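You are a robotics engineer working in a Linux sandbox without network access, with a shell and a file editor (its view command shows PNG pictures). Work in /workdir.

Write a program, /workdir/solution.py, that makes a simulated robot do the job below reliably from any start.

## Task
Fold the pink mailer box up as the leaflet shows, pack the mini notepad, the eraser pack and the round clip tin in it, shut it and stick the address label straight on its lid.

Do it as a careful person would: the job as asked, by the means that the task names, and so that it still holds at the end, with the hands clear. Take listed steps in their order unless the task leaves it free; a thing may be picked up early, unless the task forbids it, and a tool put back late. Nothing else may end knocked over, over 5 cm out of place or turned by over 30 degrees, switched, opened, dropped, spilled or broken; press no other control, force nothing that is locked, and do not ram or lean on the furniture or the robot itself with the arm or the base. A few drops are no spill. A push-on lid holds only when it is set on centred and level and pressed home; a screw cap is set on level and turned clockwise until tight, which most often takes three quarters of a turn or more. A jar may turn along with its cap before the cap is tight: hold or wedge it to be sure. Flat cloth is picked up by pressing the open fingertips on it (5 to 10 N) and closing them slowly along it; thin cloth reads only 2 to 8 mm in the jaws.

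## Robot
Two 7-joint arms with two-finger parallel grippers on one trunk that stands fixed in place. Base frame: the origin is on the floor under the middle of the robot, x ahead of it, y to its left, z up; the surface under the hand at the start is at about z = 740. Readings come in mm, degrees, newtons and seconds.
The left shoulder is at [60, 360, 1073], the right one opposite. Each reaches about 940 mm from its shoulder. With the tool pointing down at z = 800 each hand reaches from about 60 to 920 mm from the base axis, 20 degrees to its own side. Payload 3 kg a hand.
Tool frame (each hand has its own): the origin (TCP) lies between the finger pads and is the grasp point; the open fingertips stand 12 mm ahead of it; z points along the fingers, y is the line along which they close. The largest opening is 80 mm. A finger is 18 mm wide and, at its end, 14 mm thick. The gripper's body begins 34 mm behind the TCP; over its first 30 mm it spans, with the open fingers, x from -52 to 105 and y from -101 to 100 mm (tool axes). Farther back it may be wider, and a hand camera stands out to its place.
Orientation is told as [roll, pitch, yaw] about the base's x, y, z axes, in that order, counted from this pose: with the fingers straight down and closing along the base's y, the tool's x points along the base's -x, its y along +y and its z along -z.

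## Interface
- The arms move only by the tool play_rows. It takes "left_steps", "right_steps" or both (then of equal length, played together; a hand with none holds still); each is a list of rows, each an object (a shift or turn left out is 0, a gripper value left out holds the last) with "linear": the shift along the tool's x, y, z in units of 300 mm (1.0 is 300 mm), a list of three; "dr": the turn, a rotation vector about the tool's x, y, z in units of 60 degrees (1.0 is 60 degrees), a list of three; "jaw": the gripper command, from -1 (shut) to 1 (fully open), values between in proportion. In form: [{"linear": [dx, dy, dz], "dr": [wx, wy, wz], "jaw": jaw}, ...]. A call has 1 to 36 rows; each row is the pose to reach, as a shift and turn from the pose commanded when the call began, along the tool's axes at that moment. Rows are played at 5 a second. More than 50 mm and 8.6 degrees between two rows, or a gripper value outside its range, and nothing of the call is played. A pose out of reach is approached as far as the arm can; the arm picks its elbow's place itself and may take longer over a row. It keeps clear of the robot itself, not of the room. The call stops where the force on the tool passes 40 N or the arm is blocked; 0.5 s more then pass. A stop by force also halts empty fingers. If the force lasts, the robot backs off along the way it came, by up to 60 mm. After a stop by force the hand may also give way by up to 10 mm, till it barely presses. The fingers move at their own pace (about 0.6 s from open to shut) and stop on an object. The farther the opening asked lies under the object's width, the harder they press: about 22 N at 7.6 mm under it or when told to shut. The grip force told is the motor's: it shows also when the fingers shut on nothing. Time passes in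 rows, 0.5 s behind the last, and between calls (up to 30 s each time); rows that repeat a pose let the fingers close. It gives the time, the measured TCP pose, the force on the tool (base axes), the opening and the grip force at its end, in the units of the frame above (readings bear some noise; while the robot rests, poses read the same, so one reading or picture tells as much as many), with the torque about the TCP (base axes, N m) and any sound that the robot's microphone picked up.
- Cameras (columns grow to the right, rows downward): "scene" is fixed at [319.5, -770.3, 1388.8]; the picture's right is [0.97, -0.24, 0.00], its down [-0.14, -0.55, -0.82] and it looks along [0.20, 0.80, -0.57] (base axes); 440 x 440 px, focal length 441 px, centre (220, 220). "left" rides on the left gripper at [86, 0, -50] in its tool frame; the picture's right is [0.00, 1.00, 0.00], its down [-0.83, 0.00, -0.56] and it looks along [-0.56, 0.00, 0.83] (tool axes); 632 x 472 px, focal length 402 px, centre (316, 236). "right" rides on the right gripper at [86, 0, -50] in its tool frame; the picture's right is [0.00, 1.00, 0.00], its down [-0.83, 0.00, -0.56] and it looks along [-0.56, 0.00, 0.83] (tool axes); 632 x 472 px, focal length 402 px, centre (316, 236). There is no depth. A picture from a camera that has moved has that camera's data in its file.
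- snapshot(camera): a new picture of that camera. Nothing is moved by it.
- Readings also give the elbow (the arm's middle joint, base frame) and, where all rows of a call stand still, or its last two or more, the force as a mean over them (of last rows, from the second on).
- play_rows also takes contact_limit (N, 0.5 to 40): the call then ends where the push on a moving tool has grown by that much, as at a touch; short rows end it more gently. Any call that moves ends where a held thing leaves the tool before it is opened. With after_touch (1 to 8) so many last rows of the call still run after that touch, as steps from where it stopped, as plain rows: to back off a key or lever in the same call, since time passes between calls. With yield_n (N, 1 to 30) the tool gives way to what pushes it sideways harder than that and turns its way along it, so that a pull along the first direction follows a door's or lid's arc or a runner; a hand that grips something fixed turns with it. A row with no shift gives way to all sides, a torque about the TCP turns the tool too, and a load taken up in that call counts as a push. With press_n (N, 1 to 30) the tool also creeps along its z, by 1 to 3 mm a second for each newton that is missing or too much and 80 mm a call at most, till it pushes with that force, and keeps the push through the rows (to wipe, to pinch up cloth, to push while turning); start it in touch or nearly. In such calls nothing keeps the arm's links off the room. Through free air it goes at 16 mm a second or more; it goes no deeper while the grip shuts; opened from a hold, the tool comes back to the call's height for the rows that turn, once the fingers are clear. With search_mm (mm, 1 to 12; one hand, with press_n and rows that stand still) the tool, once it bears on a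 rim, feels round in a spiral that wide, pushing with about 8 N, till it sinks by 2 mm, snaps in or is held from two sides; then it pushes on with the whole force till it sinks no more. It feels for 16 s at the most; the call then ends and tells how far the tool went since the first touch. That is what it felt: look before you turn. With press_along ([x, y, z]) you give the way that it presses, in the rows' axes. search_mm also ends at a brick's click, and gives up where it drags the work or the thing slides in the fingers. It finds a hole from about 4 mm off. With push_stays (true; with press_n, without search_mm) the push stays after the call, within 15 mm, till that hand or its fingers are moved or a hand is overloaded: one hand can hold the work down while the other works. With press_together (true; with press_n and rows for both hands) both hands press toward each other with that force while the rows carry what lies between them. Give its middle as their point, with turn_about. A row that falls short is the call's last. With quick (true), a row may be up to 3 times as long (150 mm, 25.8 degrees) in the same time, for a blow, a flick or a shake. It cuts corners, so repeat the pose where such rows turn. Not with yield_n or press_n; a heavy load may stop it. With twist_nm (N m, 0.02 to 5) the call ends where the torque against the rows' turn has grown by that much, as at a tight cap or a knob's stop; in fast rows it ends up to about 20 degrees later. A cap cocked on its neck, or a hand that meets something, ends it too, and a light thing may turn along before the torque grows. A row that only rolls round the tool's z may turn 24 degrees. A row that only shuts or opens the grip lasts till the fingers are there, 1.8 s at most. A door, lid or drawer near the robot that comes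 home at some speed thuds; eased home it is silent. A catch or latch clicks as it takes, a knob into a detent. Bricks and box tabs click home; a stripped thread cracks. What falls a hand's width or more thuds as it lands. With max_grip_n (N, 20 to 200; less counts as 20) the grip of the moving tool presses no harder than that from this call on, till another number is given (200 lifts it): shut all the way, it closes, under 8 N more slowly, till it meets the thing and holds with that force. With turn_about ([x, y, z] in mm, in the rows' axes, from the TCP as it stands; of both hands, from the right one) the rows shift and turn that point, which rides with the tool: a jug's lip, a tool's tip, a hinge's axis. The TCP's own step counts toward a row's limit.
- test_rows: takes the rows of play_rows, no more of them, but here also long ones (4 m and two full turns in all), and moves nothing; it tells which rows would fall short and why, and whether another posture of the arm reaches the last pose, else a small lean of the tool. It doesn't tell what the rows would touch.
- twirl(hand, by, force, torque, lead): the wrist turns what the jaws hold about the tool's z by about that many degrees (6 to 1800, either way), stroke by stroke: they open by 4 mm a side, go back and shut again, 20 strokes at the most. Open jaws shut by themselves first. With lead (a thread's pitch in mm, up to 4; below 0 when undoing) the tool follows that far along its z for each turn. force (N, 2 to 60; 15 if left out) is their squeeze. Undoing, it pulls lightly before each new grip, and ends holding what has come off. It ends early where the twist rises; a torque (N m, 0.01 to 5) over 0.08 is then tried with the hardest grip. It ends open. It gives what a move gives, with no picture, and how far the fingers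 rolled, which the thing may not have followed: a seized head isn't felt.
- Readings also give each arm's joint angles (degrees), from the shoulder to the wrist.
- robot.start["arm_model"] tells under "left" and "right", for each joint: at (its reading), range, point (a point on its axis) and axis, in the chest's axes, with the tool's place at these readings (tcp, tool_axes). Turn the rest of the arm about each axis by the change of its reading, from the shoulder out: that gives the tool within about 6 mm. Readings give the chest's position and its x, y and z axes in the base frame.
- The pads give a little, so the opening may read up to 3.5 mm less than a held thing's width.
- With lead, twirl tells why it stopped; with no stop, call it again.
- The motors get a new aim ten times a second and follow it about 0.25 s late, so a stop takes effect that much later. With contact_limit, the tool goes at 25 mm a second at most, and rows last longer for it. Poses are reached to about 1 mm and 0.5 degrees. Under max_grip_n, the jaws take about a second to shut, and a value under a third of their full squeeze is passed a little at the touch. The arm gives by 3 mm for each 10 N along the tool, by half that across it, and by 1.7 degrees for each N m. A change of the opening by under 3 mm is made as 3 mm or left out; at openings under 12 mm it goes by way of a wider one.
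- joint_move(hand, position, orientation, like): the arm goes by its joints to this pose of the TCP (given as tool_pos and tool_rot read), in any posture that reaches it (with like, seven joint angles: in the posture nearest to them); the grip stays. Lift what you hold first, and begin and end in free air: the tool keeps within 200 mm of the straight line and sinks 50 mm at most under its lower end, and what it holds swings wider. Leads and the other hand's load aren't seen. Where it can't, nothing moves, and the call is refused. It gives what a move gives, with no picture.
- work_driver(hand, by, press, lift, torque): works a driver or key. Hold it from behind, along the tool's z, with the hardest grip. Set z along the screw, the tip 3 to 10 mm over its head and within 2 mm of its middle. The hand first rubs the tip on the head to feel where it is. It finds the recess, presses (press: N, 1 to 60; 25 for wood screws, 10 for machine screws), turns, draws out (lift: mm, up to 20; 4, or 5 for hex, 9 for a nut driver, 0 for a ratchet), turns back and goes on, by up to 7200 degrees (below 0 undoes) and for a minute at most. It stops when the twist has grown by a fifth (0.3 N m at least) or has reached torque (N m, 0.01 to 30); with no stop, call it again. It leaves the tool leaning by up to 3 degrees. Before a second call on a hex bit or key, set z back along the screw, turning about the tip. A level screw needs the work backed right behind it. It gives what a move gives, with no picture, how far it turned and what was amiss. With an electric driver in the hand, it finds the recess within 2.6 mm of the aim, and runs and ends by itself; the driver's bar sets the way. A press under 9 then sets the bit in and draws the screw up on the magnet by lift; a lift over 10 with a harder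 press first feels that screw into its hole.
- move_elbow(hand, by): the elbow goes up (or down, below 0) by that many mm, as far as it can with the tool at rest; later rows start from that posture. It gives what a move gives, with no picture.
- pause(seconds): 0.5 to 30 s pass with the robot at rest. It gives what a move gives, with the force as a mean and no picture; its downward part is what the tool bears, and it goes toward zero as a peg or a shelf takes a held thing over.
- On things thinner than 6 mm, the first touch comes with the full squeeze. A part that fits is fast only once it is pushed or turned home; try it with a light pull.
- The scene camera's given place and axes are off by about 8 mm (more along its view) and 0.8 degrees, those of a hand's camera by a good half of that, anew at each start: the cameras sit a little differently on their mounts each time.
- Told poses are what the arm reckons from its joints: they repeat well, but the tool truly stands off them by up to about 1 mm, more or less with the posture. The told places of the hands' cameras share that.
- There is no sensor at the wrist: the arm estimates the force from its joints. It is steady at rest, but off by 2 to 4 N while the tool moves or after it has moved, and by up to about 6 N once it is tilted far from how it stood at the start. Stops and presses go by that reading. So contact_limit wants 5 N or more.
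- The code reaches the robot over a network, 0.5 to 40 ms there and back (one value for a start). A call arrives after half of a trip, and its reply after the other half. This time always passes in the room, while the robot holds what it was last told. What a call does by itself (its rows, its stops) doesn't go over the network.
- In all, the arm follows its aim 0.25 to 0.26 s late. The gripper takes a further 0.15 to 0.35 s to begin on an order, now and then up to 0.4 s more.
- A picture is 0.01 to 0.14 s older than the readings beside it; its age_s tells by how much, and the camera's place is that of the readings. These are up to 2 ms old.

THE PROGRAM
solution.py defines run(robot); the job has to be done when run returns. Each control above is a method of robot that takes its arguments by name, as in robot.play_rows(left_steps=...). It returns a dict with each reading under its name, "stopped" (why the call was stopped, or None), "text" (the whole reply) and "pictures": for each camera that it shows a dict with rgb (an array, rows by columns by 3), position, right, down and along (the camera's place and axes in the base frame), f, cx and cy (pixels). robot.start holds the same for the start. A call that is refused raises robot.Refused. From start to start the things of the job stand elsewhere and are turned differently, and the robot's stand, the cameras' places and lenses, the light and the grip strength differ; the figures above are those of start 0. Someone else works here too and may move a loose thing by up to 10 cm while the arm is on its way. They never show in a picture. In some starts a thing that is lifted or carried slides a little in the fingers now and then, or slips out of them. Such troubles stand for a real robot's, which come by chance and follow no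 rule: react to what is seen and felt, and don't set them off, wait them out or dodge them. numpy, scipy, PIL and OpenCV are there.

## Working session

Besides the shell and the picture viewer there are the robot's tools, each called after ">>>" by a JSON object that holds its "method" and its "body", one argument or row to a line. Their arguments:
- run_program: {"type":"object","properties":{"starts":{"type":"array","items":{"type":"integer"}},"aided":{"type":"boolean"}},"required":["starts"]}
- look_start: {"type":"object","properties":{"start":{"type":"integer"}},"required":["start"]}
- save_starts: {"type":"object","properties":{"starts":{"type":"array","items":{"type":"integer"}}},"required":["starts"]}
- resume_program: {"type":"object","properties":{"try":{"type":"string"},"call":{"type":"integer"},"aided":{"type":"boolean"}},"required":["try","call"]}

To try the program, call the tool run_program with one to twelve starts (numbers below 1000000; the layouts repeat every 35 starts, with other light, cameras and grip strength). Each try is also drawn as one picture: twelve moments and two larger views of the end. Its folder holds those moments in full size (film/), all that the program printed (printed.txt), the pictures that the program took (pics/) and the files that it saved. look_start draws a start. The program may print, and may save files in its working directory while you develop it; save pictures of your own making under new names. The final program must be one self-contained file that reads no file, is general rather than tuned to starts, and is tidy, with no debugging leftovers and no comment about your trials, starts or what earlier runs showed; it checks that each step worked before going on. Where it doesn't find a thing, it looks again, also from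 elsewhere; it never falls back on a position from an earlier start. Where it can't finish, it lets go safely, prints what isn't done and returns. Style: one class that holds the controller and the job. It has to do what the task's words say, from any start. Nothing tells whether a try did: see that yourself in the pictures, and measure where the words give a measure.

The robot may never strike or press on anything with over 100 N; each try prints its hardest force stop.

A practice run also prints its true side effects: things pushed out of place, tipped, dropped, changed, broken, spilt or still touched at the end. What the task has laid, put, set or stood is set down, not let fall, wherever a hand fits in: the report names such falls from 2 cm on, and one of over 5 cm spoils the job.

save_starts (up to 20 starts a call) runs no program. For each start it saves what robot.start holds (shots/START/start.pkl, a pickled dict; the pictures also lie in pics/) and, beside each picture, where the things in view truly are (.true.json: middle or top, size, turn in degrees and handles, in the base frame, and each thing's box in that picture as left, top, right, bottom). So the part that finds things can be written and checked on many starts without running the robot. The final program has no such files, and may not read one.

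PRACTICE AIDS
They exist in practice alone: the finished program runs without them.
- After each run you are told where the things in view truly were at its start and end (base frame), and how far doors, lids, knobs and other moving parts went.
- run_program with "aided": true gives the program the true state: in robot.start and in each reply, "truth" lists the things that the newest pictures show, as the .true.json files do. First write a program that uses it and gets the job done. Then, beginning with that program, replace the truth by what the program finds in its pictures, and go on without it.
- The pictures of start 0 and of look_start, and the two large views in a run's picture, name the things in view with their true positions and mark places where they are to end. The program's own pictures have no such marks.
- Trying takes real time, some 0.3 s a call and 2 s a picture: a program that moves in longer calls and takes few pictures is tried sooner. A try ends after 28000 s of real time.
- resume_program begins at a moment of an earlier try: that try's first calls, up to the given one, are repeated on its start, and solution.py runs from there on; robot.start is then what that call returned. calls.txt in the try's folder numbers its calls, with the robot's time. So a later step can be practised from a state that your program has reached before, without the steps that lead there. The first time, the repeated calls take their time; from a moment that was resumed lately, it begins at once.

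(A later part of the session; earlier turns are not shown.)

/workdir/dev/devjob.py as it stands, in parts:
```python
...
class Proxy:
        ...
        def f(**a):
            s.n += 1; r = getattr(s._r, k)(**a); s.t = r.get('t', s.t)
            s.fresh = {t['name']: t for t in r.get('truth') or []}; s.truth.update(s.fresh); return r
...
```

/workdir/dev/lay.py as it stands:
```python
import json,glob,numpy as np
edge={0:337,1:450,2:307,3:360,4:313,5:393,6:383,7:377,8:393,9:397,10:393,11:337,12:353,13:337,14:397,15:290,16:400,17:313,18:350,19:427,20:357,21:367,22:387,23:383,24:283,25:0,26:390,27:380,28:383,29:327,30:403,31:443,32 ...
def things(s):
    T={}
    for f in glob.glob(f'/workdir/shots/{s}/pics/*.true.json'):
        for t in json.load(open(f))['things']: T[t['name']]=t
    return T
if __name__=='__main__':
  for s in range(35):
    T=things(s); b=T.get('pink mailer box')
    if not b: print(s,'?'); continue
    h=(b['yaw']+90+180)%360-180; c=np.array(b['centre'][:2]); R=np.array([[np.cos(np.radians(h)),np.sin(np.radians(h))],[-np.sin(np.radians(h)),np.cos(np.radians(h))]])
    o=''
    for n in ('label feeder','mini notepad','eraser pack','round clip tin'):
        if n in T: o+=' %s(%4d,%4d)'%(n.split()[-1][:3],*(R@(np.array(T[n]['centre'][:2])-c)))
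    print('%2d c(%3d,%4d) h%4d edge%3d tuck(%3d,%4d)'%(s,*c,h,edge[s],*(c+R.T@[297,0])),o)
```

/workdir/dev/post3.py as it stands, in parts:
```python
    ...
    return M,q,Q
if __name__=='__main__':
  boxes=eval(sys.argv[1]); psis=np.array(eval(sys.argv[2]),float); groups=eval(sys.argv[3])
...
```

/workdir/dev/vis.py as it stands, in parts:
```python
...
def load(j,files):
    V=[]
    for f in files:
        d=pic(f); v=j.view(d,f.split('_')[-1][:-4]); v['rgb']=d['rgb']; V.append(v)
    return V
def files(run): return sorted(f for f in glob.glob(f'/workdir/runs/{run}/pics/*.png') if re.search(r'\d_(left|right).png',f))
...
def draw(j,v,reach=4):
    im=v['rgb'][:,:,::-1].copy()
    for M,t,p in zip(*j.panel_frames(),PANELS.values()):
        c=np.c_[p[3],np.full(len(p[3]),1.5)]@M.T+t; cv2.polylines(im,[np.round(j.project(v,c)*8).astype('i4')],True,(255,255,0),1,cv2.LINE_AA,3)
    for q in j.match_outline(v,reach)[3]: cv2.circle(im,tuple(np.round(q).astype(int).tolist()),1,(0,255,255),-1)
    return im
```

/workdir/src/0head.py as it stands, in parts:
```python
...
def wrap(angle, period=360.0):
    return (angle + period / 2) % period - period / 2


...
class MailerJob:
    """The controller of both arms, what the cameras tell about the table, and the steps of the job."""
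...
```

```bash
cd /workdir && cat src/4job.py src/5work.py
```

```text
    # ------------------------------------------------------------------ handling the loose things

    def beside(self, name):
        """The place of a thing, or the nearest one at which the left arm is not stretched out."""
        offset = self.things[name][:2] - SHOULDER
        return SHOULDER + offset * min(1, 740 / np.linalg.norm(offset))

    def locate(self, name):
        """Looks for a thing from above its last known place, then from further off."""
        x, y = self.beside(name)
        hand = self.here(LEFT, BASE)
        for pose in ((x, y, max(hand[2], 110), *hand[3:], 80), (x, y, 275, 0, 0, 0, 80), *SURVEY):
            self.go(LEFT, pose, frame=BASE, hold=1)
            found = self.find_thing(name, [self.snap(LEFT)])
            if found is not None:
                self.things[name] = found
                return
        raise Unfinished(f"the {name} is not to be seen")

    def plan_grasp(self, name, turned, offset, lean):
        """The frame in which the left hand takes a thing, and its lean there, which is larger for far things."""
        x, y, heading = self.things[name]
        yaws = np.arange(-120, 61, 15) if name == "tin" else wrap(heading + turned + 30, 180) - 30 + np.array([0, 180, -180])
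        frames = np.array([(x, y, yaw) for yaw in yaws])
        inward = within(frames, SHOULDER) / self.reach(LEFT, (x, y))
        needed = lack(780, self.reach(LEFT, (x, y))) / 4
        hand = [(-31 - offset, 31 - offset, -102, 102), (-110 - offset, 54, -25, 25)]
        cost = self.crowding(frames, hand, 10) + lack(yaws, -160) + lack(80, yaws) + needed * (1 + inward[:, 0])
        for other in self.things.keys() - {name}:
            cost += lack(distance_to([(-9 - offset, 9, -54, 54)], within(frames, self.things[other][:2])), 45)
        best = np.argmin(cost + 0.02 * abs(yaws - self.aim[LEFT][3]))
        lean = max(lean, min(needed / max(-inward[best, 0], 0.3), 20))
        return frames[best], (0, -lean, np.clip(2 * needed * inward[best, 1], -5, 5))

    def pick_up(self, name, turned=0, offset=0, lean=0):
        """Takes a thing off the table with the left hand; returns the frame and attitude in which it did so."""
        def reach_to(*heights, **options):
            self.go(LEFT, *[(-offset, 0, height, *hand) for height in heights], frame=frame, **options)

        for _ in range(4):
            self.locate(name)
            frame, hand = self.plan_grasp(name, turned, offset, lean)
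            reach_to(110, 50, jaw=80, hold=1)
            found = self.find_thing(name, [self.snap(LEFT)])
            if found is not None and np.linalg.norm(found[:2] - frame[:2]) < 15:
                self.things[name] = found
                frame, hand = self.plan_grasp(name, turned, offset, lean)
                reach_to(30, 9, step=12)
                reach_to(9, jaw=0, hold=5)
                reach_to(45, step=15)
                if self.sense(LEFT, "width") > 30:
                    return frame, hand
            reach_to(110, jaw=80)
        raise Stuck(f"the {name} does not stay in the fingers")

    def carry(self, name, *poses, **options):
        """Moves the left hand with a thing in it, and keeps track of where the thing was last held."""
        try:
            for pose in poses:
                self.go(LEFT, pose, carrying=True, **options)
                if self.sense(LEFT, "width") < 30:
                    raise Stuck(f"the {name} slipped out of the fingers")
        finally:
            self.things[name][:2] = self.aim[LEFT][:2]

    def approach(self, name):
        """The points that lead from beside the box to above a thing, clear of the upright lid."""
        x, y = within(self.box, self.beside(name))
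        if self.folds["back"] < 45:
            return [(x, y, 140)]
        return [(-20, 300, 140), (x, max(y, 300), 140), (x, y, 140)] if y > 120 else [LOOK[:3], (x, y, 275)]

    def level(self, points):
        """Poses at these points of the box frame with the hand turned straight ahead."""
        return [(*point, -wrap(self.box[2])) for point in points]

    def set_aside(self, name, spot):
        self.let_go()
        self.elbows_up()
        self.go(LEFT, *self.level(self.approach(name)))
        frame, hand = self.pick_up(name)
        width, frame[:2] = self.sense(LEFT, "width"), spot
        self.carry(name, (0, 0, 45, *hand), frame=frame, step=30)
        self.carry(name, (0, 0, 9.5, *hand), frame=frame, step=8, hold=1)
        self.go(LEFT, (0, 0, 9.5, *hand, width + 16), frame=frame, hold=3)
        self.go(LEFT, (0, 0, 140), frame=frame)
        self.go(LEFT, *self.level(self.approach(name)[::-1]))
        self.go(LEFT, LOOK, frame=self.outlook())

    def pack(self, name):
        """Lowers a thing into the box until the hand is just over the walls, and lets go there."""
        x, y, turned, offset, lean = PACKING[name]
        x, clear = x - offset, min(x - offset, -12)
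        self.elbows_up()
        self.go(LEFT, *self.approach(name))
        lean = -self.pick_up(name, turned, offset, lean)[1][1]
        width, hand = self.sense(LEFT, "width"), self.here(LEFT)[3:]
        way = [(*point[:2], point[2] if point[2] > 140 else 50, *hand) for point in self.approach(name)[::-1]]
        self.carry(name, *way, (-20, 270, max(way[-1][2], 95), 0, -lean, 0), (clear, y, 95, 0, -lean, 0), step=30)
        low = (x, y, 27.5 + 0.4 * lean, 0, -lean, 0)
        self.carry(name, (min(x, 0), y, 50, 0, -lean, 0), (x, y, low[2] + 6, 0, -lean, 0), step=15)
        self.go(LEFT, low, step=3, hold=1)
        self.go(LEFT, (*low, width + 11), hold=3)
        self.go(LEFT, (clear, y, 60, 0, -lean, 0), (clear, y, 110, 0, -lean, 0), step=25)
        self.go(LEFT, (-20, 200, 140, 0, 0, 0, 80))
        self.measure()

    # ------------------------------------------------------------------ front and back wall

    def fold_front_wall(self):
        """The wall overhangs the table's edge: the hand further from it takes it as with a fork and turns it up."""
        def fork(angle, lean, radius, gap, rise=0.0, out=0.0):
            x, z = (-56.5, 2 + rise) + radius * unit(180 - angle) + 1.5 * unit(90 - angle) \
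                - gap / 2 * unit(lean) + out * unit(90 + lean)
            return x, -30, z, -90, -lean, 0

        self.elbows_up()
        side, angle = RIGHT if self.box[1] > 4.5 * self.box[2] else LEFT, self.folds["front"]
        self.go(-side, np.add(LOOK, (0, 90, 0, 0, 0, 0, 0)), frame=self.outlook())
        if angle < 12:
            self.go(side, fork(0, 30, 6, 76, out=130), fork(0, 30, 6, 76, out=50), jaw=76)
            self.go(side, fork(0, 30, 6, 76, 3), step=15, hold=1)
            self.go(side, fork(0, 30, 6, 56, 3), jaw=56, step=3, hold=2)
            self.go(side, fork(0, 30, 6, 56, -6), step=3, hold=1)
            self.go(side, fork(0, 30, 6, 56, -6), jaw=52.5, hold=2)
            self.go(side, *[fork(angle, 30 - angle, 6, 56, -6) for angle in np.linspace(3, 60, 20)], hold=5)
            self.go(side, *[fork(angle, 30 - angle, 6, 56, -1) for angle in range(54, 29, -6)], fork(30, 0, 6, 56, 4))
            self.go(side, fork(30, 0, 6, 66, 4), jaw=80, hold=2)
            self.go(side, fork(30, 0, 6, 66, 4, out=100))
            self.measure({"front": (23, 15)})
            return
        lean = min(35, 90 - angle)
        gap = max(42 * cos(lean + angle) + 3 * sin(lean + angle) - 5, 3) + 10
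        self.go(side, fork(angle, lean, 27, gap, out=130), fork(angle, lean, 27, gap, out=50), jaw=gap + 15)
        self.go(side, fork(angle, lean, 27, gap), step=15, hold=1)
        self.go(side, fork(90 - lean, lean, 27, 3, -1), jaw=0, step=3, hold=3)
        self.go(side, *[fork(angle, 90 - angle, 27, 3, -2) for angle in np.linspace(90 - lean, 122, 12)], hold=22)
        self.go(side, *[fork(angle, 90 - angle, 27, 3) for angle in np.linspace(115, 85, 6)])
        self.go(side, fork(85, 5, 27, 3), jaw=50, hold=3)
        self.go(side, fork(85, 5, 27, 3, out=100))
        self.measure({"front": (68, 15)})

    def touch_table(self, side, pose):
        """Lowers the hand at a pose until a finger is on the table; returns by how much it stands over the pose."""
        if self.here(side)[2] > pose[2] + 9:
            self.go(side, pose + (0, 0, 8, 0, 0, 0), step=15)
        if "as much as was asked" not in self.go(side, pose - (0, 0, 3, 0, 0, 0), step=1.2, contact_limit=5):
            self.go(side, pose - (0, 0, 6, 0, 0, 0), step=1.2, contact_limit=5)
        return self.here(side)[2] - pose[2]

    def press_edge(self, side, pose, direction):
        """From a pose just over the table, moves on until the finger presses against an edge of the blank."""
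        ahead = np.r_[direction, 0, 0, 0]
        self.go(side, pose, hold=1)
        self.go(side, pose + 16 * ahead, step=1.2, contact_limit=5)
        for _ in range(4):
            gone = (self.here(side) - pose) @ ahead
            self.go(side, pose + gone * ahead, hold=2, press_n=7, push=direction)
            if (self.here(side) - pose) @ ahead < gone + 3:
                return
        raise Stuck("the finger does not meet the edge of the blank")

    def raise_lid(self):
        """Presses a finger against the far edge of the blank and lifts lid and back wall by friction."""
        def push(x, z, twist, roll=0, across=0.0, **options):
            self.go(RIGHT, (x, 10 - across, z, twist, 0, roll), press_n=7, push=(-1, 0, 0), **options)
            return self.here(RIGHT)[[0, 2]]

        self.let_go()
        self.elbows_up()
        self.move({LEFT: [(-15, 30, 170, 0, 5, 0, 66)], RIGHT: [(315, 10, 170, -3, 0, 0, 48)]})
        self.hold_down(LEFT, (-15, 30, 4, 0, 5, 0), 22)
        self.go(RIGHT, (315, 10, 60, -3))
        z = self.touch_table(RIGHT, np.array((315, 10, 1, -3, 0, 0))) + 1.2
        self.press_edge(RIGHT, np.array((315, 10, z, -3, 0, 0)), (-1, 0, 0))
        x, z = self.here(RIGHT)[[0, 2]]
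        x, z = push(x - 1.7, z + 27.5, -3, step=2.5)
        x, z = push(x, z - 38 * sin(12), -3, 12, 0.6, swing=2.5)
        x, z = push(x, z, 3, 12, 0.6, swing=2)
        x, z = push(x - 3.8, z + 21.5, 3, 12, step=4)
        arc = [(x, z) - 239 * unit(12) + (239 + np.interp(angle, (14, 36), (0, 2.5))) * unit(angle)
               for angle in (16, 20, 25, 30, 36, 43, 50, 57, 64, 70)]
        self.go(RIGHT, *[(x, 10, z, 3, 0, 12) for x, z in arc], step=12, hold=12)
        self.go(RIGHT, *[(68.4 + 250 * cos(angle), 10, 245 * sin(angle) - 12, 3, 0, 12) for angle in (60, 50, 40)],
                (310, 10, 160), step=20)
        self.measure({"back": (24, 15)})

    def fold_back_wall(self):
        """Takes the raised lid over the top, and presses the back wall's crease so that it stays upright."""
        def behind(angle, radius, lean):
            x, z = (56.4, 1.5) + radius * unit(angle) + 1.5 * unit(angle - 90)
            return touching((x, 25, z), (9, 0), 0, lean, 10)

        self.let_go((0, 0, 130))
        self.hold_left_wall()
        start = min(self.folds["back"], 100)
        if start < 60:
            x, z = (56.4, 0) + 241 * unit(start)
            self.go(RIGHT, (x + 40, 40, 275, 0, 0, 12), (x + 35, 40, max(z - 27, 10), 0, 0, 12), jaw=0)
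        else:
            self.go(RIGHT, (0, 120, 290, 0, 0, 12), (150 + 241 * cos(start), 40, 290, 0, 0, 12), jaw=0)
        self.go(RIGHT, *[(66.4 + 241 * cos(angle), 40, max(241 * sin(angle) - 25, 10), 0, 0, 12)
                         for angle in np.linspace(start - 3, 100, 11)], step=15)
        self.go(RIGHT, behind(110, 215, 0), behind(120, 215, 0), behind(130, 200, 5), behind(128, 150, 22),
                behind(126, 90, 22), behind(124, 60, 22), step=15)
        self.go(RIGHT, behind(135, 60, 22), behind(146, 60, 22), step=3)
        self.go(RIGHT, behind(146, 60, 22), hold=22, press_n=29, push=(-sin(152), 0, cos(152)))
        self.go(RIGHT, behind(140, 60, 22), behind(125, 62, 22), behind(105, 64, 30), behind(90, 70, 32),
                behind(70, 80, 32), (150, 30, 200, 0, 10, 10), (150, 30, 290, 0, 0, 10), step=20)
        self.go(RIGHT, (0, 150, 290))
        self.measure({"back": (90, 15), "lid": (0, 8)})

    def hold_left_wall(self):
        self.elbows_up()
        if not self.holder:
            self.go(LEFT, (0, 195, 170, -90, 0, 18, 66))
            self.hold_down(LEFT, (0, 195, 5.5, -90, 0, 18))

    def crease_front_wall(self):
        """Presses the front wall's crease so that the wall stays upright."""
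        def before(angle):
            x, z = (-65.5, 3.5) + 60 * unit(180 - angle) + 1.5 * unit(270 - angle)
            return x, 25, z, 0, -10, 12

        self.hold_left_wall()
        self.go(RIGHT, (-70, 40, 250, 0, 0, 12), (-115, 30, 120, 0, -5, 12), (-120, 25, 50, 0, -10, 12), jaw=0)
        self.go(RIGHT, *map(before, np.linspace(60, 128, 9)), step=8)
        self.go(RIGHT, before(137), before(146), step=3)
        self.go(RIGHT, before(146), hold=22, press_n=29, push=(sin(163), 0, cos(163)))
        self.go(RIGHT, *map(before, np.linspace(140, 75, 6)), (-110, 25, 130, 0, -10, 12), step=20)
        self.let_go((0, 0, 140))
        self.measure({"front": (88, 10)})

    # ------------------------------------------------------------------ ears and side walls

    def hold_for(self, side):
        """Sets the elbows for work on one side of the box, while the other hand holds it down."""
        if not self.holder:
            self.set_swivel(-side, ELBOW_OUT)
        self.set_swivel(side, ELBOW_IN)
        if self.holder:
            return
        if self.folds[HAND[-side] + " wall"] < 45:
            self.go(-side, (-10, 200, 150, 0, 0, 0, 76), (-12, 100, 130))
            self.hold_down(-side, (-12, 100, 4))
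        else:
            self.hold_ridge(-side)

    def hold_ridge(self, side):
        self.go(side, (-20, 200, 150, 0, 0, 0, 80), (-12, 118, 130))
        self.hold_down(side, (-12, 118, 27))

    @staticmethod
    def ear_pose(end, angle, sag):
        """The pose in which a corner of the inner finger touches the outer face of an ear at this angle."""
        table = EAR_PATHS[end]
        *hand, height, out, wall = (np.interp(angle, table[:, 0], column) for column in table.T[1:])
        wall, way = 90 - (90 - wall) * sag, 1 if end == "back" else -1
        up, inward = np.array([way * cos(wall), 0, sin(wall)]), np.array([-way * sin(wall), 0, cos(wall)])
        along, normal = (0, cos(angle), 0) + sin(angle) * inward, (0, sin(angle), 0) - cos(angle) * inward
        point = (56.4 * way, 90, 1.5) + height * up + out * along + 1.5 * normal
        corners = np.array(rectangle(-9, 9, -54, -40)) @ tool_axes(*hand)[:, :2].T
        weights = np.exp(-corners @ normal / 1.5)
        corner = weights @ corners / weights.sum()
        return np.r_[point - corner + normal * (corner @ normal - (corners @ normal).min()), hand]

    def fold_ear(self, side, end):
        self.hold_for(side)
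        top, sag = (155, 1.0) if self.folds[HAND[-side] + " wall"] < 45 else (150, 0.25)

        def ear(angle, *shift):
            return self.ear_pose(end, angle, sag) + np.r_[shift or (0, 0, 0), 0, 0, 0]
< truncated lines 274-275 >
...nt":
            self.go(side, (-30, 230, 150, 0, 0, 5), ear(-40, 0, 0, 100), ear(-40), jaw=80)
        else:
            self.go(side, (60, 225, 150, -110, 5, 20), jaw=80)
            self.go(side, ear(-36, 12, 60, 50), ear(-36, 6, 25, 5), ear(-36), step=25)
        self.go(side, *map(ear, (-10, 10, 30, 45, 60, 75, 90, 105, 120)), step=8, swing=6)
        self.go(side, ear(130), ear(140), ear(top), step=3, hold=18)
        self.go(side, ear(130), ear(110), ear(85), ear(70, 0, 10, 0), ear(70, -10, 45, 80), step=20)
        self.measure({f"{HAND[side]} {end} ear": (85, 20), end: (self.folds[end], 8)})

    def straighten_walls(self, side):
        """Nudges back and front wall upright again, which folding the ears has pulled outward."""
        self.go(side, (140, 200, 275, 0, 0, 15), (140, 50, 250, 0, 10, 15), (120, 50, 215, 0, 10, 15), jaw=0)
        self.go(side, (47, 50, 215, 0, 10, 15), step=12, hold=2)
        self.go(side, (90, 50, 220, 0, 10, 15), (90, 50, 270, 0, 10, 15), (-100, 100, 270, 0, 0, 15),
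                (-100, 70, 50, 0, 0, 15))
        self.go(side, (-65.5, 70, 50, 0, 0, 15), step=4, hold=2)
        self.go(side, (-90, 70, 60, 0, 0, 15), (-80, 200, 120, 0, 0, 15))

    @staticmethod
    def on_flap(wall, bend, length, roll=0, shift=(0, 0)):
        """The pose with the inner finger's tip on the outer face of a side flap, which is bent at its ridge."""
        y, z = (93.2, 1.5) + 69.1 * unit(wall) + 6.8 * unit(wall + min(bend / 2, 12)) \
            + length * unit(wall + bend) - 1.5 * unit(wall + bend + 90) + shift
        return touching((-10, y, z), (0, -45), 0, 0, roll)

    def lift_flap(self, side, start):
        """Presses a finger against the outer edge of a side flap and bends the flap up by friction."""
        self.go(side, self.on_flap(0, start, 67, -1, (12, 100)), self.on_flap(0, start, 67, -1, (12, 60)), jaw=62)
        error = np.zeros(2)
        if start < 15:
            pose = self.on_flap(0, 0, 77, -1)
            pose[2] += self.touch_table(side, pose) + 1.3
            self.press_edge(side, pose, (0, -1, 0))
            error = (self.here(side) - self.on_flap(0, 0, 67, -1))[1:3]
        else:
            self.go(side, self.on_flap(0, start, 67, 0, (12, -10)), step=15)
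        for stages in ([(4, 0, -0.3), (8, 0, -0.3), (14, 0, -0.3), (20, 1, 0), (27, 2.5, 0), (36, 4, 0), (45, 4, 1)],
                       [(55, 4, 4), (68, 3, 8), (78, 2, 14)]):
            poses = [self.on_flap(0, bend, 67 - squeeze, 0, error - (0, max(sink, 10) if start >= 15 else sink))
                     for bend, squeeze, sink in stages if bend > start]
            if poses:
                self.go(side, *poses, step=3)

    def fold_side_wall(self, side):
        """Rolls the side flap up, over the ears and down inside the box, and latches it."""
        name = HAND[side]
        wall, bend = self.folds[name + " wall"], min(self.folds[name + " ridge"] + self.folds[name + " inner wall"], 75)
        self.hold_for(side)
        if wall < 30:
            self.straighten_walls(side)
            self.lift_flap(side, bend)
        else:
            self.go(side, (-10, 200, 170), self.on_flap(wall, bend - 15, 42, 18, (20, 50)), jaw=62)
        self.go(side, *[self.on_flap(angle, 81, length, roll) for angle, length, roll in
                        ((0, 45, 8), (12, 41, 14), (25, 40, 17), (45, 40, 18), (65, 40, 18), (80, 41, 18), (90, 42, 18))
                        if wall < 30 or angle > wall - 20], step=6, swing=3)
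        self.go(side, (-10, 76, 62, 0, 0, 14, 48), step=3, hold=2)
        if self.here(-side)[2] < 15:
            self.let_go((-3, 0, 12), (-3, 80, 16), (-10, 100, 120))
        else:
            self.let_go((-3, 0, 55), (-10, 100, 100))
        self.go(side, (-10, 74, 52, 0, 0, 5, 44), (-10, 74, 42), (-10, 74, 31), step=3)
        self.go(side, (-10, 81, 31, 0, 0, 0, 30), step=3, hold=2)
        self.go(side, (-10, 87, 31, 0, 0, 0, 18), step=3, hold=2)
        self.go(side, (-10, 89.8, 31, 0, 0, 0, 0), step=3, hold=7)
        if self.sense(side, "width") > 6.5:
            for opening in (7.5, 12, 7.5, 6):
                if not self.clicks:
                    self.press_ridge_home(side, opening)
            self.press_ridge_home(side, 12)
        self.go(side, (-10, 89.8, 31, 0, 0, 0, 24), hold=4)
        self.go(side, (-10, 84, 31, 0, 0, 0, 40), hold=4)
        self.go(side, (-10, 84, 130), (-20, 200, 170))
        self.measure({name + " wall": (90, 5), name + " ridge": (90, 15), name + " inner wall": (90, 15)})

    def press_ridge_home(self, side, opening):
        """With the double wall between the fingers, presses it down so that its tabs click into the floor."""
        self.go(side, (-10, 89.8, 31, 0, 0, 0, opening), step=3, hold=6)
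        for z in (21, 17, 14.5):
            self.go(side, (-10, 89.8, z), step=2, hold=2)
            if self.sense(side, "wrist_force")[2] > 27:
                break
        self.go(side, (-10, 89.8, 31), step=3)

    # ------------------------------------------------------------------ shutting the box

    @staticmethod
    def sideways(x, y, z, opening=80):
        """The hand reaching in from its side; x is the inner face of the finger nearer to the robot."""
        return x + opening / 2, y, z, 90, 0, 75, opening

    @staticmethod
    def upright(x, z, opening=80, y=10):
        """The hand pointing down astride the lid; x is the inner face of the finger nearer to the robot."""
        return x + opening / 2, y, z, -90, 0, 0, opening

    def pinch_wing(self, side):
        """Folds a wing of the upright lid forward and pinches it against the lid."""
        hand = self.sideways
        self.go(side, (-15, 290, 170), (80, 290, 190), hand(80, 220, 150), hand(80, 175, 125))
        self.go(side, hand(78, 128, 120), step=15)
        self.go(side, hand(54, 126, 120), hand(36, 118, 118), hand(26, 104, 116), hand(22, 85, 112), hand(24, 68, 108),
                hand(28, 54, 106), step=6)
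        self.go(side, hand(32, 52, 106, 60), hand(38, 52, 106, 35), hand(44, 52, 106, 20), step=4, hold=2)
        self.go(side, hand(48, 52, 106, 8), step=2, hold=18)

    def release_wing(self, side):
        hand = self.sideways
        self.go(side, hand(39, 52, 106, 30), hand(26, 56, 106, 56), hand(20, 85, 108, 68), hand(14, 125, 110), step=10)

    def press_ridge(self, side):
        self.go(side, self.sideways(-36, 115, 100, 60), self.sideways(-36, 88, 92, 60), step=15)
        self.hold_down(side, self.sideways(-36, 88, 82, 60), 15)

    def fold_lid_flaps(self):
        """Creases both wings and the tuck flap, one hand steadying the box or the lid for the other."""
        hand = self.upright
        self.elbows_up()
        self.hold_ridge(RIGHT)
        self.pinch_wing(LEFT)
        self.release_wing(LEFT)
        self.let_go((-3, -10, 63), (-3, 172, 123))
        self.press_ridge(LEFT)
        self.pinch_wing(RIGHT)
        self.let_go((0, 12, 28), (6, 112, 58))
        self.go(LEFT, (60, 220, 270, 0, 0, 10), hand(74, 270, y=100), hand(74, 260))
        self.go(LEFT, hand(72, 226), step=15)
        self.go(LEFT, hand(50, 224), hand(30, 214), hand(18, 200), hand(14, 182), step=5)
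        self.go(LEFT, hand(12, 170), hand(6, 158), step=4)
        self.go(LEFT, hand(6, 158, 50), hold=12)
        self.go(LEFT, hand(-5, 170), hand(-5, 275), step=15)
        self.release_wing(RIGHT)
        self.go(RIGHT, self.sideways(14, 220, 150), (0, 260, 250, 0, 0, 10))
        self.measure({"left wing": (85, 20), "right wing": (85, 20), "tuck": (80, 20), "back": (90, 8), "lid": (0, 12)})

    def shut_lid(self):
        """Brings the lid down with the tuck flap caged between the fingers, and presses it home."""
        hand = self.upright

        def cage(lid):
            crease = (57, 70.5) + 109.5 * unit(90 + lid)
            x, z = crease + 40 * unit(204 + lid) + 1.5 * unit(114 + lid)
            return hand(x, z, min(80, crease[0] + ((crease[1] - z) * sin(lid) + 1.5) / cos(lid) - x))

        self.elbows_up()
        self.go(RIGHT, (0, 260, 250, 0, 0, 10), self.sideways(-36, 220, 140, 60))
        self.press_ridge(RIGHT)
        self.go(LEFT, hand(-4, 275, y=100), hand(-4, 260), hand(6, 225, 60))
        self.go(LEFT, hand(8, 185, 60), hand(10, 168, 56), cage(8), step=6, hold=2)
        self.go(LEFT, *map(cage, (15, 22, 30, 37, 44, 50, 56, 60, 64)), step=4)
        self.go(LEFT, hand(-70, 90), hand(-84, 86), hand(-92, 78), step=3)
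        self.go(LEFT, hand(-92, 72), step=2, hold=10)
        self.go(LEFT, hand(-92, 140), step=10)
        self.let_go((0, 12, 28), (6, 112, 58))
        self.go(RIGHT, (0, 260, 250, 0, 0, 10))
        self.measure({"lid": (90, 10), "back": (90, 4)})

    # ------------------------------------------------------------------ the label

    def stick_label(self):
        """Pinches the label's free end, peels it off the feeder and lays it on the lid from its far end."""
        way = 1 if self.label[2] < 0 else -1
        hand = attitude(tool_axes(-90 * way, -45, 0) @ turn((0, 1, 0), 40), -90 * way)

        def pinch(x, y, z):
            return x, y, z, *hand

        self.elbows_up()
        self.go(RIGHT, (-60, 0, 200), frame=self.label, hold=1)
        found = self.find_label([self.snap(RIGHT)])
        self.label = self.label if found is None else found
        self.go(RIGHT, pinch(-68, 0, 170), pinch(-58, 0, 81), frame=self.label, jaw=24)
        self.go(RIGHT, pinch(-48, 0, 78), pinch(-28, 0, 78), frame=self.label, step=6, hold=1)
        self.go(RIGHT, pinch(-28, 0, 78), frame=self.label, jaw=0, hold=6)
        self.go(RIGHT, pinch(-20, 0, 95), pinch(-8, 0, 123), frame=self.label, step=4)
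        self.go(RIGHT, pinch(-3, 0, 175), frame=self.label, step=8)
        self.go(LEFT, (40, 260, 220, -90, 0, 30))
        self.go(RIGHT, pinch(-13, 20, 185), step=25)
        self.go(RIGHT, pinch(-13, 20, 135), step=15, hold=2)
        self.go(RIGHT, pinch(-13, 20, 114), pinch(-19, 20, 104), pinch(-24, 20, 94), pinch(-26.5, 20, 85), step=3, hold=1)
        self.go(RIGHT, pinch(-26.5, 20, 85), jaw=6, hold=5)
        self.go(RIGHT, pinch(-36, 20, 87), pinch(-50, 20, 90), step=3)
        self.go(RIGHT, pinch(-80, 20, 140), step=15)
        self.measure()

    # ------------------------------------------------------------------ looking and checking

    def survey(self):
        """Finds the blank, the three things, the label and the free part of the table."""
        views = []
        for shift in (0, -90, 90):
            for pose in SURVEY:
                self.move({side: [np.add(pose, np.eye(len(pose))[1] * shift * side)] for side in HAND},
                          frame=BASE, step=45, swing=8, hold=1)
                views += [self.snap(side) for side in HAND]
            self.box = np.array([560.0, -30.0, 0.0])
            self.search_box(views, np.arange(-260, 261, 20), np.arange(0, 360, 10))
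            self.search_box(views, np.arange(-18, 19, 6), np.arange(-9, 10, 3))
            found = self.fit_box(views, {}, calibrate=True)[0] > 0.7
            self.things = {name: self.find_thing(name, views) for name in THINGS}
            self.label = self.find_label(views)
            if found and all(pose is not None for pose in [self.label, *self.things.values()]):
                self.map_table(views)
                return
        raise Unfinished("not everything for the job is to be seen")

    def fit(self, views, loose=None):
        self.fit_box(views, loose or {})

    def measure(self, expected=None):
        """Looks at the box with the free hands. expected: for creases that have moved, (angle, how unsure)."""
        expected = expected or {}
        self.folds.update({name: float(angle) for name, (angle, _) in expected.items()})
        sides = [side for side in HAND if side != self.holder]
        self.move({side: [LOOK] for side in sides}, frame=self.outlook(), hold=1)
        self.fit([self.snap(side) for side in sides], {name: unsure for name, (_, unsure) in expected.items()})

    def is_packed(self, name):
        return distance_to([(-45, 45, -75, 75)], within(self.box, self.things[name][:2])) == 0

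    def back_off(self):
        """Opens the fingers where they are and takes both hands up and away."""
        self.holder = None
        for side in HAND:
            try:
                self.aim[side] = self.measured(side, self.aim[side][3])
                self.go(side, self.here(side), jaw=min(self.sense(side, "width") + 20, 80), hold=3)
                self.rise(side, 275)
            except (Stuck, self.robot.Refused):
                pass

    def achieve(self, what, action, done, stage=None, tries=3):
        """Does a step, and does it again while it has not worked."""
        for _ in range(tries):
            try:
                if stage:
                    self.go_to_stage(stage)
                action()
            except (Stuck, self.robot.Refused) as trouble:
                print(f"{what}: {trouble}")
                self.back_off()
                self.measure()
            if done():
                return
        raise Unfinished(what)

    def steps(self):
        """The job's steps in their order: what, how, the check, and the stage whose place the box must be at."""
        folds = self.folds
        yield "raise the front wall", self.fold_front_wall, lambda: folds["front"] > 12, "front wall"
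        yield "fold the front wall", self.fold_front_wall, lambda: folds["front"] > 50, None
        yield "raise the lid", self.raise_lid, lambda: folds["back"] > 8, "back wall"
        yield "fold the back wall", self.fold_back_wall, lambda: folds["back"] > 78, None
        yield "crease the front wall", self.crease_front_wall, lambda: folds["front"] > 78, "front crease"
        for side in (RIGHT, LEFT):
            name = HAND[side]
            for end in EAR_PATHS:
                yield (f"fold the {name} {end} ear", lambda: self.fold_ear(side, end),
                       lambda: folds[f"{name} {end} ear"] > 60, f"{name} side" if end == "front" else None)
            self.clicks = 0
            yield f"fold the {name} wall", lambda: self.fold_side_wall(side), lambda: self.clicks, None
        yield "make room for packing", self.elbows_up, lambda: True, "closing"
        for name in PACKING:
            yield f"pack the {name}", lambda: self.pack(name), lambda: self.is_packed(name), None
        yield "fold the lid's flaps", self.fold_lid_flaps, lambda: min(folds["left wing"], folds["right wing"], folds["tuck"]) > 55, None
        yield "shut the lid", self.shut_lid, lambda: folds["lid"] > 80, None
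        yield "stick the label on", self.stick_label, lambda: True, None

    def work(self):
        try:
            self.survey()
            for step in self.steps():
                self.achieve(*step)
        except (Unfinished, Stuck, self.robot.Refused) as trouble:
            self.back_off()
            print(f"Not done: {trouble}")
```

```bash
cd /workdir && cat src/1motion.py dev/devjob.py dev/build.py dev/vis.py
```

```text
    # ------------------------------------------------------------------ moving the arms

    def sense(self, side, what):
        return np.array(self.reading[f"{HAND[side]}_{what}"], float)

    def measured(self, side, near):
        """The hand's pose in the base frame, as the arm reports it."""
        axes = Rotation.from_euler("xyz", self.sense(side, "tool_rot"), degrees=True).as_matrix() @ FINGERS_DOWN
        return np.r_[self.sense(side, "tool_pos") + 12 * axes[:, 2], attitude(axes, near)]

    def here(self, side, frame=None):
        """The hand's pose as hand poses are written, in the box frame unless another is given."""
        frame = self.box if frame is None else np.array(frame)
        pose = self.measured(side, self.aim[side][3])
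        pose = np.r_[within(frame, pose[:2]), pose[2] - TABLE, pose[3] - frame[2], within(frame * (0, 0, 1), pose[4:])]
        return pose * (1, side, 1, side, 1, side)

    @staticmethod
    def in_base(side, pose, frame):
        x, y, z, yaw, lean_x, lean_y, opening = np.r_[pose, (0, 0, 0, np.nan)[len(pose) - 3:]]
        return np.r_[place(frame, (x, side * y)), TABLE + z, frame[2] + side * yaw,
                     place((0, 0, frame[2]), (lean_x, side * lean_y)), opening]

    def go(self, side, *poses, **options):
        return self.move({side: poses}, **options)

    def move(self, paths, frame=None, jaw=None, push=None, **options):
        """Takes each hand through its poses. push: the way in which a call with press_n presses."""
        frame = self.box if frame is None else frame
        paths = {side: np.array([self.in_base(side, pose, frame) for pose in poses]) for side, poses in paths.items()}
        for side, path in paths.items():
            if jaw is not None:
                path[:, 6] = jaw
            if push is not None:
                direction = rz(frame[2]) @ np.multiply(push, (1, side, 1))
                options["press_along"] = (direction @ tool_axes(*self.aim[side][3:])).tolist()
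        return self.follow(paths, **options)

    def follow(self, paths, step=40.0, swing=7.0, hold=0, carrying=False, **options):
        """Plays poses of the base frame as rows of at most step mm and swing degrees; returns what the robot told."""
        if self.holder in paths:
            self.holder = None
        rows = {side: [] for side in paths}
        for side, path in paths.items():
            for start, end in zip([self.aim[side], *path], path):
                start = np.r_[start[:6], end[6]]
                angle = abs(end[3] - start[3]) + np.linalg.norm(end[4:6] - start[4:6])
                count = max((np.linalg.norm(end[:3] - start[:3]) + 0.21 * angle) / step, angle / swing, 1)
                rows[side] += list(np.linspace(start, end, int(np.ceil(count)) + 1)[1:])
        count = max(map(len, rows.values())) + hold
        rows = {side: part + part[-1:] * (count - len(part)) for side, part in rows.items()}
        told = ""
        for first in range(0, count, 36):
            last = min(first + 36, count) - 1
            self.reading = self.robot.play_rows(**options, **{
                HAND[side] + "_steps": [self.row(side, pose) for pose in rows[side][first:last + 1]] for side in rows})
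            text, stopped = self.reading["text"], self.reading["stopped"] or ""
            told += text
            self.clicks += text.count("click")
            for side in rows:
                end = rows[side][last][:6]
                now = self.measured(side, (self.aim[side][3] + end[3]) / 2)
                astray = np.linalg.norm((now - end)[:3]) > 2 and np.linalg.norm(self.sense(side, "wrist_force")) < 5
                lost = stopped or "press_n" in options or "out of reach" in text
                self.aim[side] = now if lost or astray or end[2] > TABLE + 135 else end
            if "as much as was asked" in stopped:
                break
            if "held thing left" in stopped and not carrying:
                row = min(first + int(re.search(r"row (\d+)", stopped).group(1)), count - 1)
                return told + self.follow({side: rows[side][row:] for side in rows}, step, swing, **options)
            short = [float(value) for values in re.findall(r"short by ([\d.]+) mm and ([\d.]+)", text) for value in values]
            if stopped or max(short, default=0) > 8:
                raise Stuck(stopped or "a pose is out of reach")
            if short and last + 1 < count:
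                return told + self.follow({side: rows[side][last + 1:] for side in rows}, step, swing, **options)
        return told

    def row(self, side, pose):
        start, end = tool_axes(*self.aim[side][3:]), tool_axes(*pose[3:6])
        shift = pose[:3] - self.aim[side][:3] - 12 * (end - start)[:, 2]
        row = {"linear": (shift @ start / 300).tolist(),
               "dr": (Rotation.from_matrix(start.T @ end).as_rotvec(degrees=True) / 60).tolist()}
        return row if np.isnan(pose[6]) else {**row, "jaw": float(np.clip(pose[6] / 40 - 1, -1, 1))}

    def rise(self, side, height):
        pose = self.here(side)
        if pose[2] < height - 5:
            self.go(side, (*pose[:2], height, *pose[3:]))

    def hold_down(self, side, pose, force=25):
        """Comes down on the box at a pose and leaves the hand pressing there."""
        self.go(side, (*pose[:2], pose[2] + 10, *pose[3:]), step=25)
        self.go(side, pose, step=5)
        self.go(side, pose, hold=6, press_n=force, push_stays=True, push=(0, 0, -1))
        self.holder = side

    def let_go(self, *shifts):
        """Lifts the holding hand off the box by these shifts, and then clear of it."""
        side, self.holder = self.holder, None
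        if side:
            pose = self.here(side)
            self.go(side, *[pose + np.r_[shift, 0, 0, 0] for shift in shifts or [(-3, 0, 100)]])

    def arm_shape(self, side, joints):
        """TCP, tool axes and swivel (the elbow's angle inward from straight up) at these joint angles."""
        model = self.arm_model[HAND[side]]
        matrix, shift, points = np.eye(3), np.zeros(3), []
        for zero, point, axis, angle in zip(model["at"], np.array(model["point"]), np.array(model["axis"]), joints):
            points.append(matrix @ point + shift)
            matrix = matrix @ rotation(axis * (angle - zero))
            shift = points[-1] - matrix @ point
        line, elbow = points[5] - points[1], points[3] - points[1]
        inward = np.cross(line, (0, 0, 1))
        up = np.cross(inward, line) / np.linalg.norm(line)
        swivel = np.degrees(np.arctan2(side * elbow @ inward, elbow @ up))
        return matrix @ model["tcp"] + shift, matrix @ np.array(model["tool_axes"]).T, swivel

    def swivel(self, side):
        return self.arm_shape(side, self.sense(side, "joint angles"))[2]

    def set_swivel(self, side, swivel=ELBOW_UP):
        """Swings the elbow round to this angle. It is taken over the top only far out, where the joints allow that."""
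        start, twist = self.swivel(side), abs(self.sense(side, "joint angles")[2])
        if abs(start - swivel) < 12 and (swivel or twist < 15):
            return
        if start * np.sign(swivel) > 20 or not swivel and twist < 50:
            self.go(side, LOOK, frame=self.outlook(), hold=1)
        else:
            self.rise(side, 230)
            self.go(side, (660, max(400, side * self.box[1] + 330), 230), frame=BASE, hold=1)
        joints = self.sense(side, "joint angles")
        tcp, axes, start = self.arm_shape(side, joints)
        pose = {"position": self.sense(side, "tool_pos").tolist(), "orientation": self.sense(side, "tool_rot").tolist()}

        def misfit(joints, angle):
            now = self.arm_shape(side, joints)
            return np.r_[(now[0] - tcp) / 5, Rotation.from_matrix(now[1] @ axes.T).as_rotvec(degrees=True),
                         now[2] - angle if angle else joints[2]]

        for angle in np.linspace(start, swivel, int(abs(swivel - start) / 25) + 2)[1:]:
            for _ in range(10):
                error = misfit(joints, angle)
                slopes = np.array([misfit(joints + step, angle) - error for step in np.eye(7) * 0.01]).T * 100
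                change = np.linalg.solve(slopes.T @ slopes + 1e-3 * np.eye(7), -slopes.T @ error)
                joints = joints + change * min(1, 20 / max(abs(change).max(), 1e-6))
            if joints[1] < 0 and abs(joints[0]) > 100:
                joints[:3] = wrap(joints[:3] * (1, -1, 1) + (180, 0, 180))
            try:
                self.reading = self.robot.joint_move(hand=HAND[side], like=joints.tolist(), **pose)
            except self.robot.Refused:
                break
        self.aim[side] = self.measured(side, 0)
        self.go(side, LOOK, frame=self.outlook())

    def elbows_up(self):
        for side in sorted(HAND, key=self.swivel, reverse=True):
            if side != self.holder:
                self.set_swivel(side)

    def outlook(self):
        """The frame in which the hands take up their places for looking at the box."""
        x, y = self.box[:2] if abs(self.box[2]) < 35 else place(self.box, (60, 0))
        return max(x, 450), np.clip(y, -60, 60), np.clip(self.box[2], -15, 15) * (abs(self.box[2]) < 35)



# ---- development wrapper
import sys as _sys, pickle as _pickle, base64 as _b64, zlib as _zlib, traceback as _tb, time as _time
fm = lambda v: '[' + ' '.join('%.0f' % x if abs(x) > 20 or abs(x) < .25 else '%.1f' % x for x in v) + ']'
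def tname(n):
    return 'pink mailer box ' + {'front': 'front wall', 'back': 'back wall', 'tuck': 'tuck flap'}.get(n, n.replace('t wall', 't outer wall').replace('ridge', 'wall top').replace('wing', 'lid wing'))
short = lambda n: ''.join(w[0] for w in n.split()) + ('g' if 'wing' in n else '')
TN = {'notepad': 'mini notepad', 'eraser pack': 'eraser pack', 'tin': 'round clip tin', 'label': 'address label'}
class Proxy:
    def __init__(s, r): s._r = r; s.n = 0; s.pics = 0; s.truth = {}; s.fresh = {}; s.Refused = r.Refused; s.start = dict(r.start); s.start.setdefault('arm_model', AM); s.t = r.start.get('t', 0)
    def __getattr__(s, k):
        def f(**a):
            s.n += 1; r = getattr(s._r, k)(**a); s.t = r.get('t', s.t)
            s.fresh = {t['name']: t for t in r.get('truth') or []}; s.truth.update(s.fresh); return r
        return f
KEEP = 'box folds camera_error wood things label edges clutter holder aim clicks'.split()
class Dev(MailerJob):
    def __init__(s, robot):
        super().__init__(Proxy(robot)); s.logf = open('log.txt', 'w'); s.k = 0; s.fits = []; s.first = 0; s.states = {}
        if STATE:
            d = _pickle.loads(_zlib.decompress(_b64.b64decode(STATE))); s.first = d.pop('k'); s.robot.n = d.pop('n'); s.__dict__.update(d)
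    def log(s, *a): print('%.0f' % s.robot.t, *a, file=s.logf, flush=True)
    def say(s, *a): print('%.0f' % s.robot.t, *a); s.log('##', *a)
    def tbox(s):
        t = s.robot.truth.get('pink mailer box'); return t and np.r_[t['centre'][:2], wrap(t['yaw'] + 90)]
    def angles(s, T):
        o = ['%s=%.0f' % (short(n), T[tname(n)]['now']) for n in s.folds if tname(n) in T and abs(T[tname(n)]['now']) > 1.5]
        if 'pink mailer box' in T: o.append('box' + fm(s.tbox()) + ('t%d' % T['pink mailer box']['tilt'] if T['pink mailer box']['tilt'] else ''))
        for n, m in TN.items():
            if m in T and (n == 'label' and s.folds['lid'] > 45 or n != 'label' and T[m]['centre'][2] > 749):
                o.append(n[:3] + fm(np.r_[within(s.tbox(), np.array(T[m]['centre'][:2])), T[m]['centre'][2] - 740, wrap(T[m]['yaw'] + 90 - s.tbox()[2], 180), T[m]['tilt']]))
        return ' '.join(o)
    def follow(s, paths, *a, **k):
        f = _sys._getframe(1)
        while f.f_code.co_name in ('move', 'go', 'follow', 'carry', 'push', 'visit', 'hold_down', 'rise', 'reach_to'): f = f.f_back
        told = 'STUCK'
        try:
            told = super().follow(paths, *a, **k); return told
        finally:
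            ex = [l[:150].replace('stopped in row', 'row').replace('; the commanded pose', '|').split('|')[0] for l in (told if told != 'STUCK' else s.reading['text']).split('\n') if any(w in l for w in ('stopped', 'reach', 'leant', 'heard', 'meet'))]
            s.log('#%d %s:%d' % (s.robot.n, f.f_code.co_name, f.f_lineno), *['%s%s F%s w%.0f s%.0f j%d' % (HAND[h][0], fm(s.here(h)), fm(np.round(s.sense(h, 'wrist_force'))), s.sense(h, 'width'), s.arm_shape(h, s.sense(h, 'joint angles'))[2], s.sense(h, 'joint angles')[2]) for h in paths], s.angles(s.robot.fresh), *ex)
            for l in ex:
                if 'as much' not in l and 'click' not in l: print('  !', f.f_code.co_name, f.f_lineno, l)
    def snap(s, side):
        v = super().snap(side); v['n'] = s.robot.n; v['truth'] = s.robot.fresh; return v
    def fit(s, views, loose=None):
        rec = dict(n=[(v['n'], v['name'], v['position']) for v in views], box=s.box.copy(), folds=dict(s.folds), loose=dict(loose or {}), err=s.camera_error, wood=s.wood, k=s.k, things=dict(s.things), holder=s.holder)
        T = {}
        for v in views: T.update(v['truth'])
        if MODE != 'truth': super().fit(views, loose)
        if T and any(tname(n) not in T for n in loose or {}) or T and 'pink mailer box' not in T:
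            s.robot.snapshot(camera='scene'); T.update(s.robot.fresh)
        rec['truth'] = T; s.fits.append(rec); _pickle.dump(s.fits, open('fits.pkl', 'wb'))
        if T and MODE == 'truth':
            s.box = s.tbox(); s.folds.update({n: T[tname(n)]['now'] for n in s.folds if tname(n) in T})
            s.things.update({n: np.r_[T[m]['centre'][:2], T[m]['yaw'] + 90] for n, m in TN.items() if m in T and n != 'label'})
        if MODE == 'truth': s.log('fit', s.angles(T))
        else: s.log('fit', fm(s.box), *['%s=%.0f' % (short(n), s.folds[n]) for n in loose or {}], '| true', s.angles(T), '| err', fm(wrap(s.box - s.tbox())) if T else '')
        s.T = T
    def survey(s):
        if not STATE: super().survey(); s.say('survey', fm(s.box), fm(np.ravel(s.edges)), fm(s.label))
    def plan_route(s, stages):
        r = super().plan_route(stages); s.log('route', *[k[0] + fm(w[-1]) + str(len(w)) for k, w in list(r.items())[::-1]]); return r
    def achieve(s, what, action, done, *a, **k):
        s.k += 1
        if s.k < s.first: return
        if s.k > LAST: raise Unfinished('(dev stop)')
        s.states[s.k] = _zlib.compress(_pickle.dumps(dict({n: getattr(s, n) for n in KEEP if hasattr(s, n)}, k=s.k, n=s.robot.n))); _pickle.dump(s.states, open('states.pkl', 'wb'))
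        s.log('== step', s.k, what); s.tries = 0; s.T = {}
        def act(): s.tries += 1; action()
        try: super().achieve(what, act, done, *a, **k)
        finally:
            s.log('== end', s.k, s.angles(s.T))
            if s.tries != 1: print('  step', s.k, what, 'tries', s.tries)
    def back_off(s):
        if s.k <= LAST: s.robot.snapshot(camera='scene'); super().back_off()
def run(robot):
    j = Dev(robot)
    try: j.work()
    except Exception: print(_tb.format_exc()[-900:])
    print('end t=%.0f step %d' % (j.robot.t, j.k))
"""build.py final | truth|vision [last_step] [run step]"""
import os,sys,glob,pickle,base64,zlib,py_compile
src=lambda pat:''.join(open(f).read() for f in sorted(glob.glob('/workdir/src/'+pat)))
a=sys.argv[1:]
if a[0]=='final': s=src('*.py')
else:
    st=''
    if len(a)>2:
        raw=pickle.load(open(f'/workdir/runs/{a[2]}/states.pkl','rb'))[int(a[3])]; st=base64.b64encode(raw).decode()
        print('resume at call',pickle.loads(zlib.decompress(raw))['n'])
    s=src('[0-8]*.py')+f"\nMODE={a[0]!r}; LAST={a[1] if len(a)>1 else 99}; STATE={st!r}\n"+open('/workdir/dev/job1.py').readline()+open('/workdir/dev/devjob.py').read()
if a[0]!='final' and os.environ.get('EXP'): s+=open('/workdir/dev/'+os.environ['EXP']).read()
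open('/workdir/solution.py','w').write(s); py_compile.compile('/workdir/solution.py',doraise=True)
import sys,glob,json,re,cv2,numpy as np,pickle
sys.path.insert(0,'/workdir/dev'); np.set_printoptions(precision=1,suppress=True,linewidth=200)
from lay import things
src=''.join(open(f).read() for f in sorted(glob.glob('/workdir/src/[0-8]*.py')))
exec(compile(src,'src','exec'),globals())
class FakeRobot:
    start=pickle.load(open('/workdir/shots/0/start.pkl','rb'))
def pic(p):
    d=json.load(open(p[:-4]+'.json')); d['rgb']=cv2.imread(p)[:,:,::-1].copy(); return d
def load(j,files):
    V=[]
    for f in files:
        d=pic(f); v=j.view(d,f.split('_')[-1][:-4]); v['rgb']=d['rgb']; V.append(v)
    return V
def files(run): return sorted(f for f in glob.glob(f'/workdir/runs/{run}/pics/*.png') if re.search(r'\d_(left|right).png',f))
def truebox(s):
    t=things(s)['pink mailer box']; return np.array([*t['centre'][:2],wrap(t['yaw']+90)])
def draw(j,v,reach=4):
    im=v['rgb'][:,:,::-1].copy()
    for M,t,p in zip(*j.panel_frames(),PANELS.values()):
        c=np.c_[p[3],np.full(len(p[3]),1.5)]@M.T+t; cv2.polylines(im,[np.round(j.project(v,c)*8).astype('i4')],True,(255,255,0),1,cv2.LINE_AA,3)
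    for q in j.match_outline(v,reach)[3]: cv2.circle(im,tuple(np.round(q).astype(int).tolist()),1,(0,255,255),-1)
    return im
```

```bash
cd /workdir && cat > dev/fv.py <<'EOF'
"""offline fits: helpers"""
from vis import *
def tname(n):
    return 'pink mailer box ' + {'front': 'front wall', 'back': 'back wall', 'tuck': 'tuck flap'}.get(n, n.replace('t wall', 't outer wall').replace('ridge', 'wall top').replace('wing', 'lid wing'))
short = lambda n: ''.join(w[0] for w in n.split()) + ('g' if 'wing' in n else '')
def records(run):
    F=files(run); meta=[(f,np.array(json.load(open(f[:-4]+'.json'))['position'])) for f in F]
    R=pickle.load(open(f'/workdir/runs/{run}/fits.pkl','rb')); i=0
    for r in R:
        r['files']=[]
        for n,name,pos in r['n']:
            for k in range(i,len(meta)):
                if meta[k][0].endswith(name+'.png') and np.linalg.norm(meta[k][1]-pos)<0.06: r['files'].append(meta[k][0]); i=k+1; break
    return R
def job(r):
    j=MailerJob(FakeRobot); j.wood=dict(r['wood']); j.camera_error=dict(r['err']); j.box=r['box'].copy(); j.folds=dict(r['folds']); j.holder=r['holder']; j.things=dict(r['things']); return j
def settrue(j,r):
    T=r['truth']; t=T['pink mailer box']; j.box=np.r_[t['centre'][:2],wrap(t['yaw']+90)]
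    j.folds.update({n:T[tname(n)]['now'] for n in j.folds if tname(n) in T})
def sheet(ims,path,cols=4,scale=0.6):
    ims=[cv2.resize(i,None,fx=scale,fy=scale,interpolation=cv2.INTER_AREA) for i in ims]
    while len(ims)%cols: ims.append(ims[0]*0)
    cv2.imwrite(path,np.vstack([np.hstack(ims[k:k+cols]) for k in range(0,len(ims),cols)]))
if __name__=='__main__':
    R=records(sys.argv[1]); ims=[]
    for i,r in enumerate(R):
        print(i,r['k'],len(r['files']),len(r['n']),list(r['loose']),end='; ')
    for i in map(int,sys.argv[2:]):
        r=R[i]; j=job(r); settrue(j,r)
        for v in load(j,r['files']):
            im=draw(j,v); cv2.putText(im,'%d k%d %s'%(i,r['k'],v['name']),(5,25),0,0.9,(0,0,255),2); ims.append(im)
    if ims: sheet(ims,'/workdir/dev/o.png')
EOF
python dev/fv.py 078_start32
```

```text
0 1 2 2 []; 1 1 2 2 []; 2 1 2 2 ['front']; 3 2 2 2 ['front']; 4 3 2 2 []; 5 3 1 1 ['back']; 6 4 1 1 ['back', 'lid']; 7 5 2 2 ['front']; 8 6 2 2 []; 9 6 1 1 ['right front ear', 'front']; 10 7 1 1 ['right back ear', 'back']; 11 8 2 2 ['right wall', 'right ridge', 'right inner wall']; 12 9 2 2 []; 13 9 1 1 ['left front ear', 'front']; 14 10 1 1 ['left back ear', 'back']; 15 11 2 2 ['left wall', 'left ridge', 'left inner wall']; 16 11 2 2 ['left wall', 'left ridge', 'left inner wall']; 17 13 2 2 []; 18 14 2 2 []; 19 15 2 2 []; 20 16 2 2 ['left wing', 'right wing', 'tuck', 'back', 'lid']; 21 17 2 2 ['lid', 'back']; 22 18 2 2 []; 
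```

```bash
cd /workdir && python dev/fv.py 078_start32 2 5 6 7 9 10 11 13 14 >/dev/null
```

```text
(no output)
```

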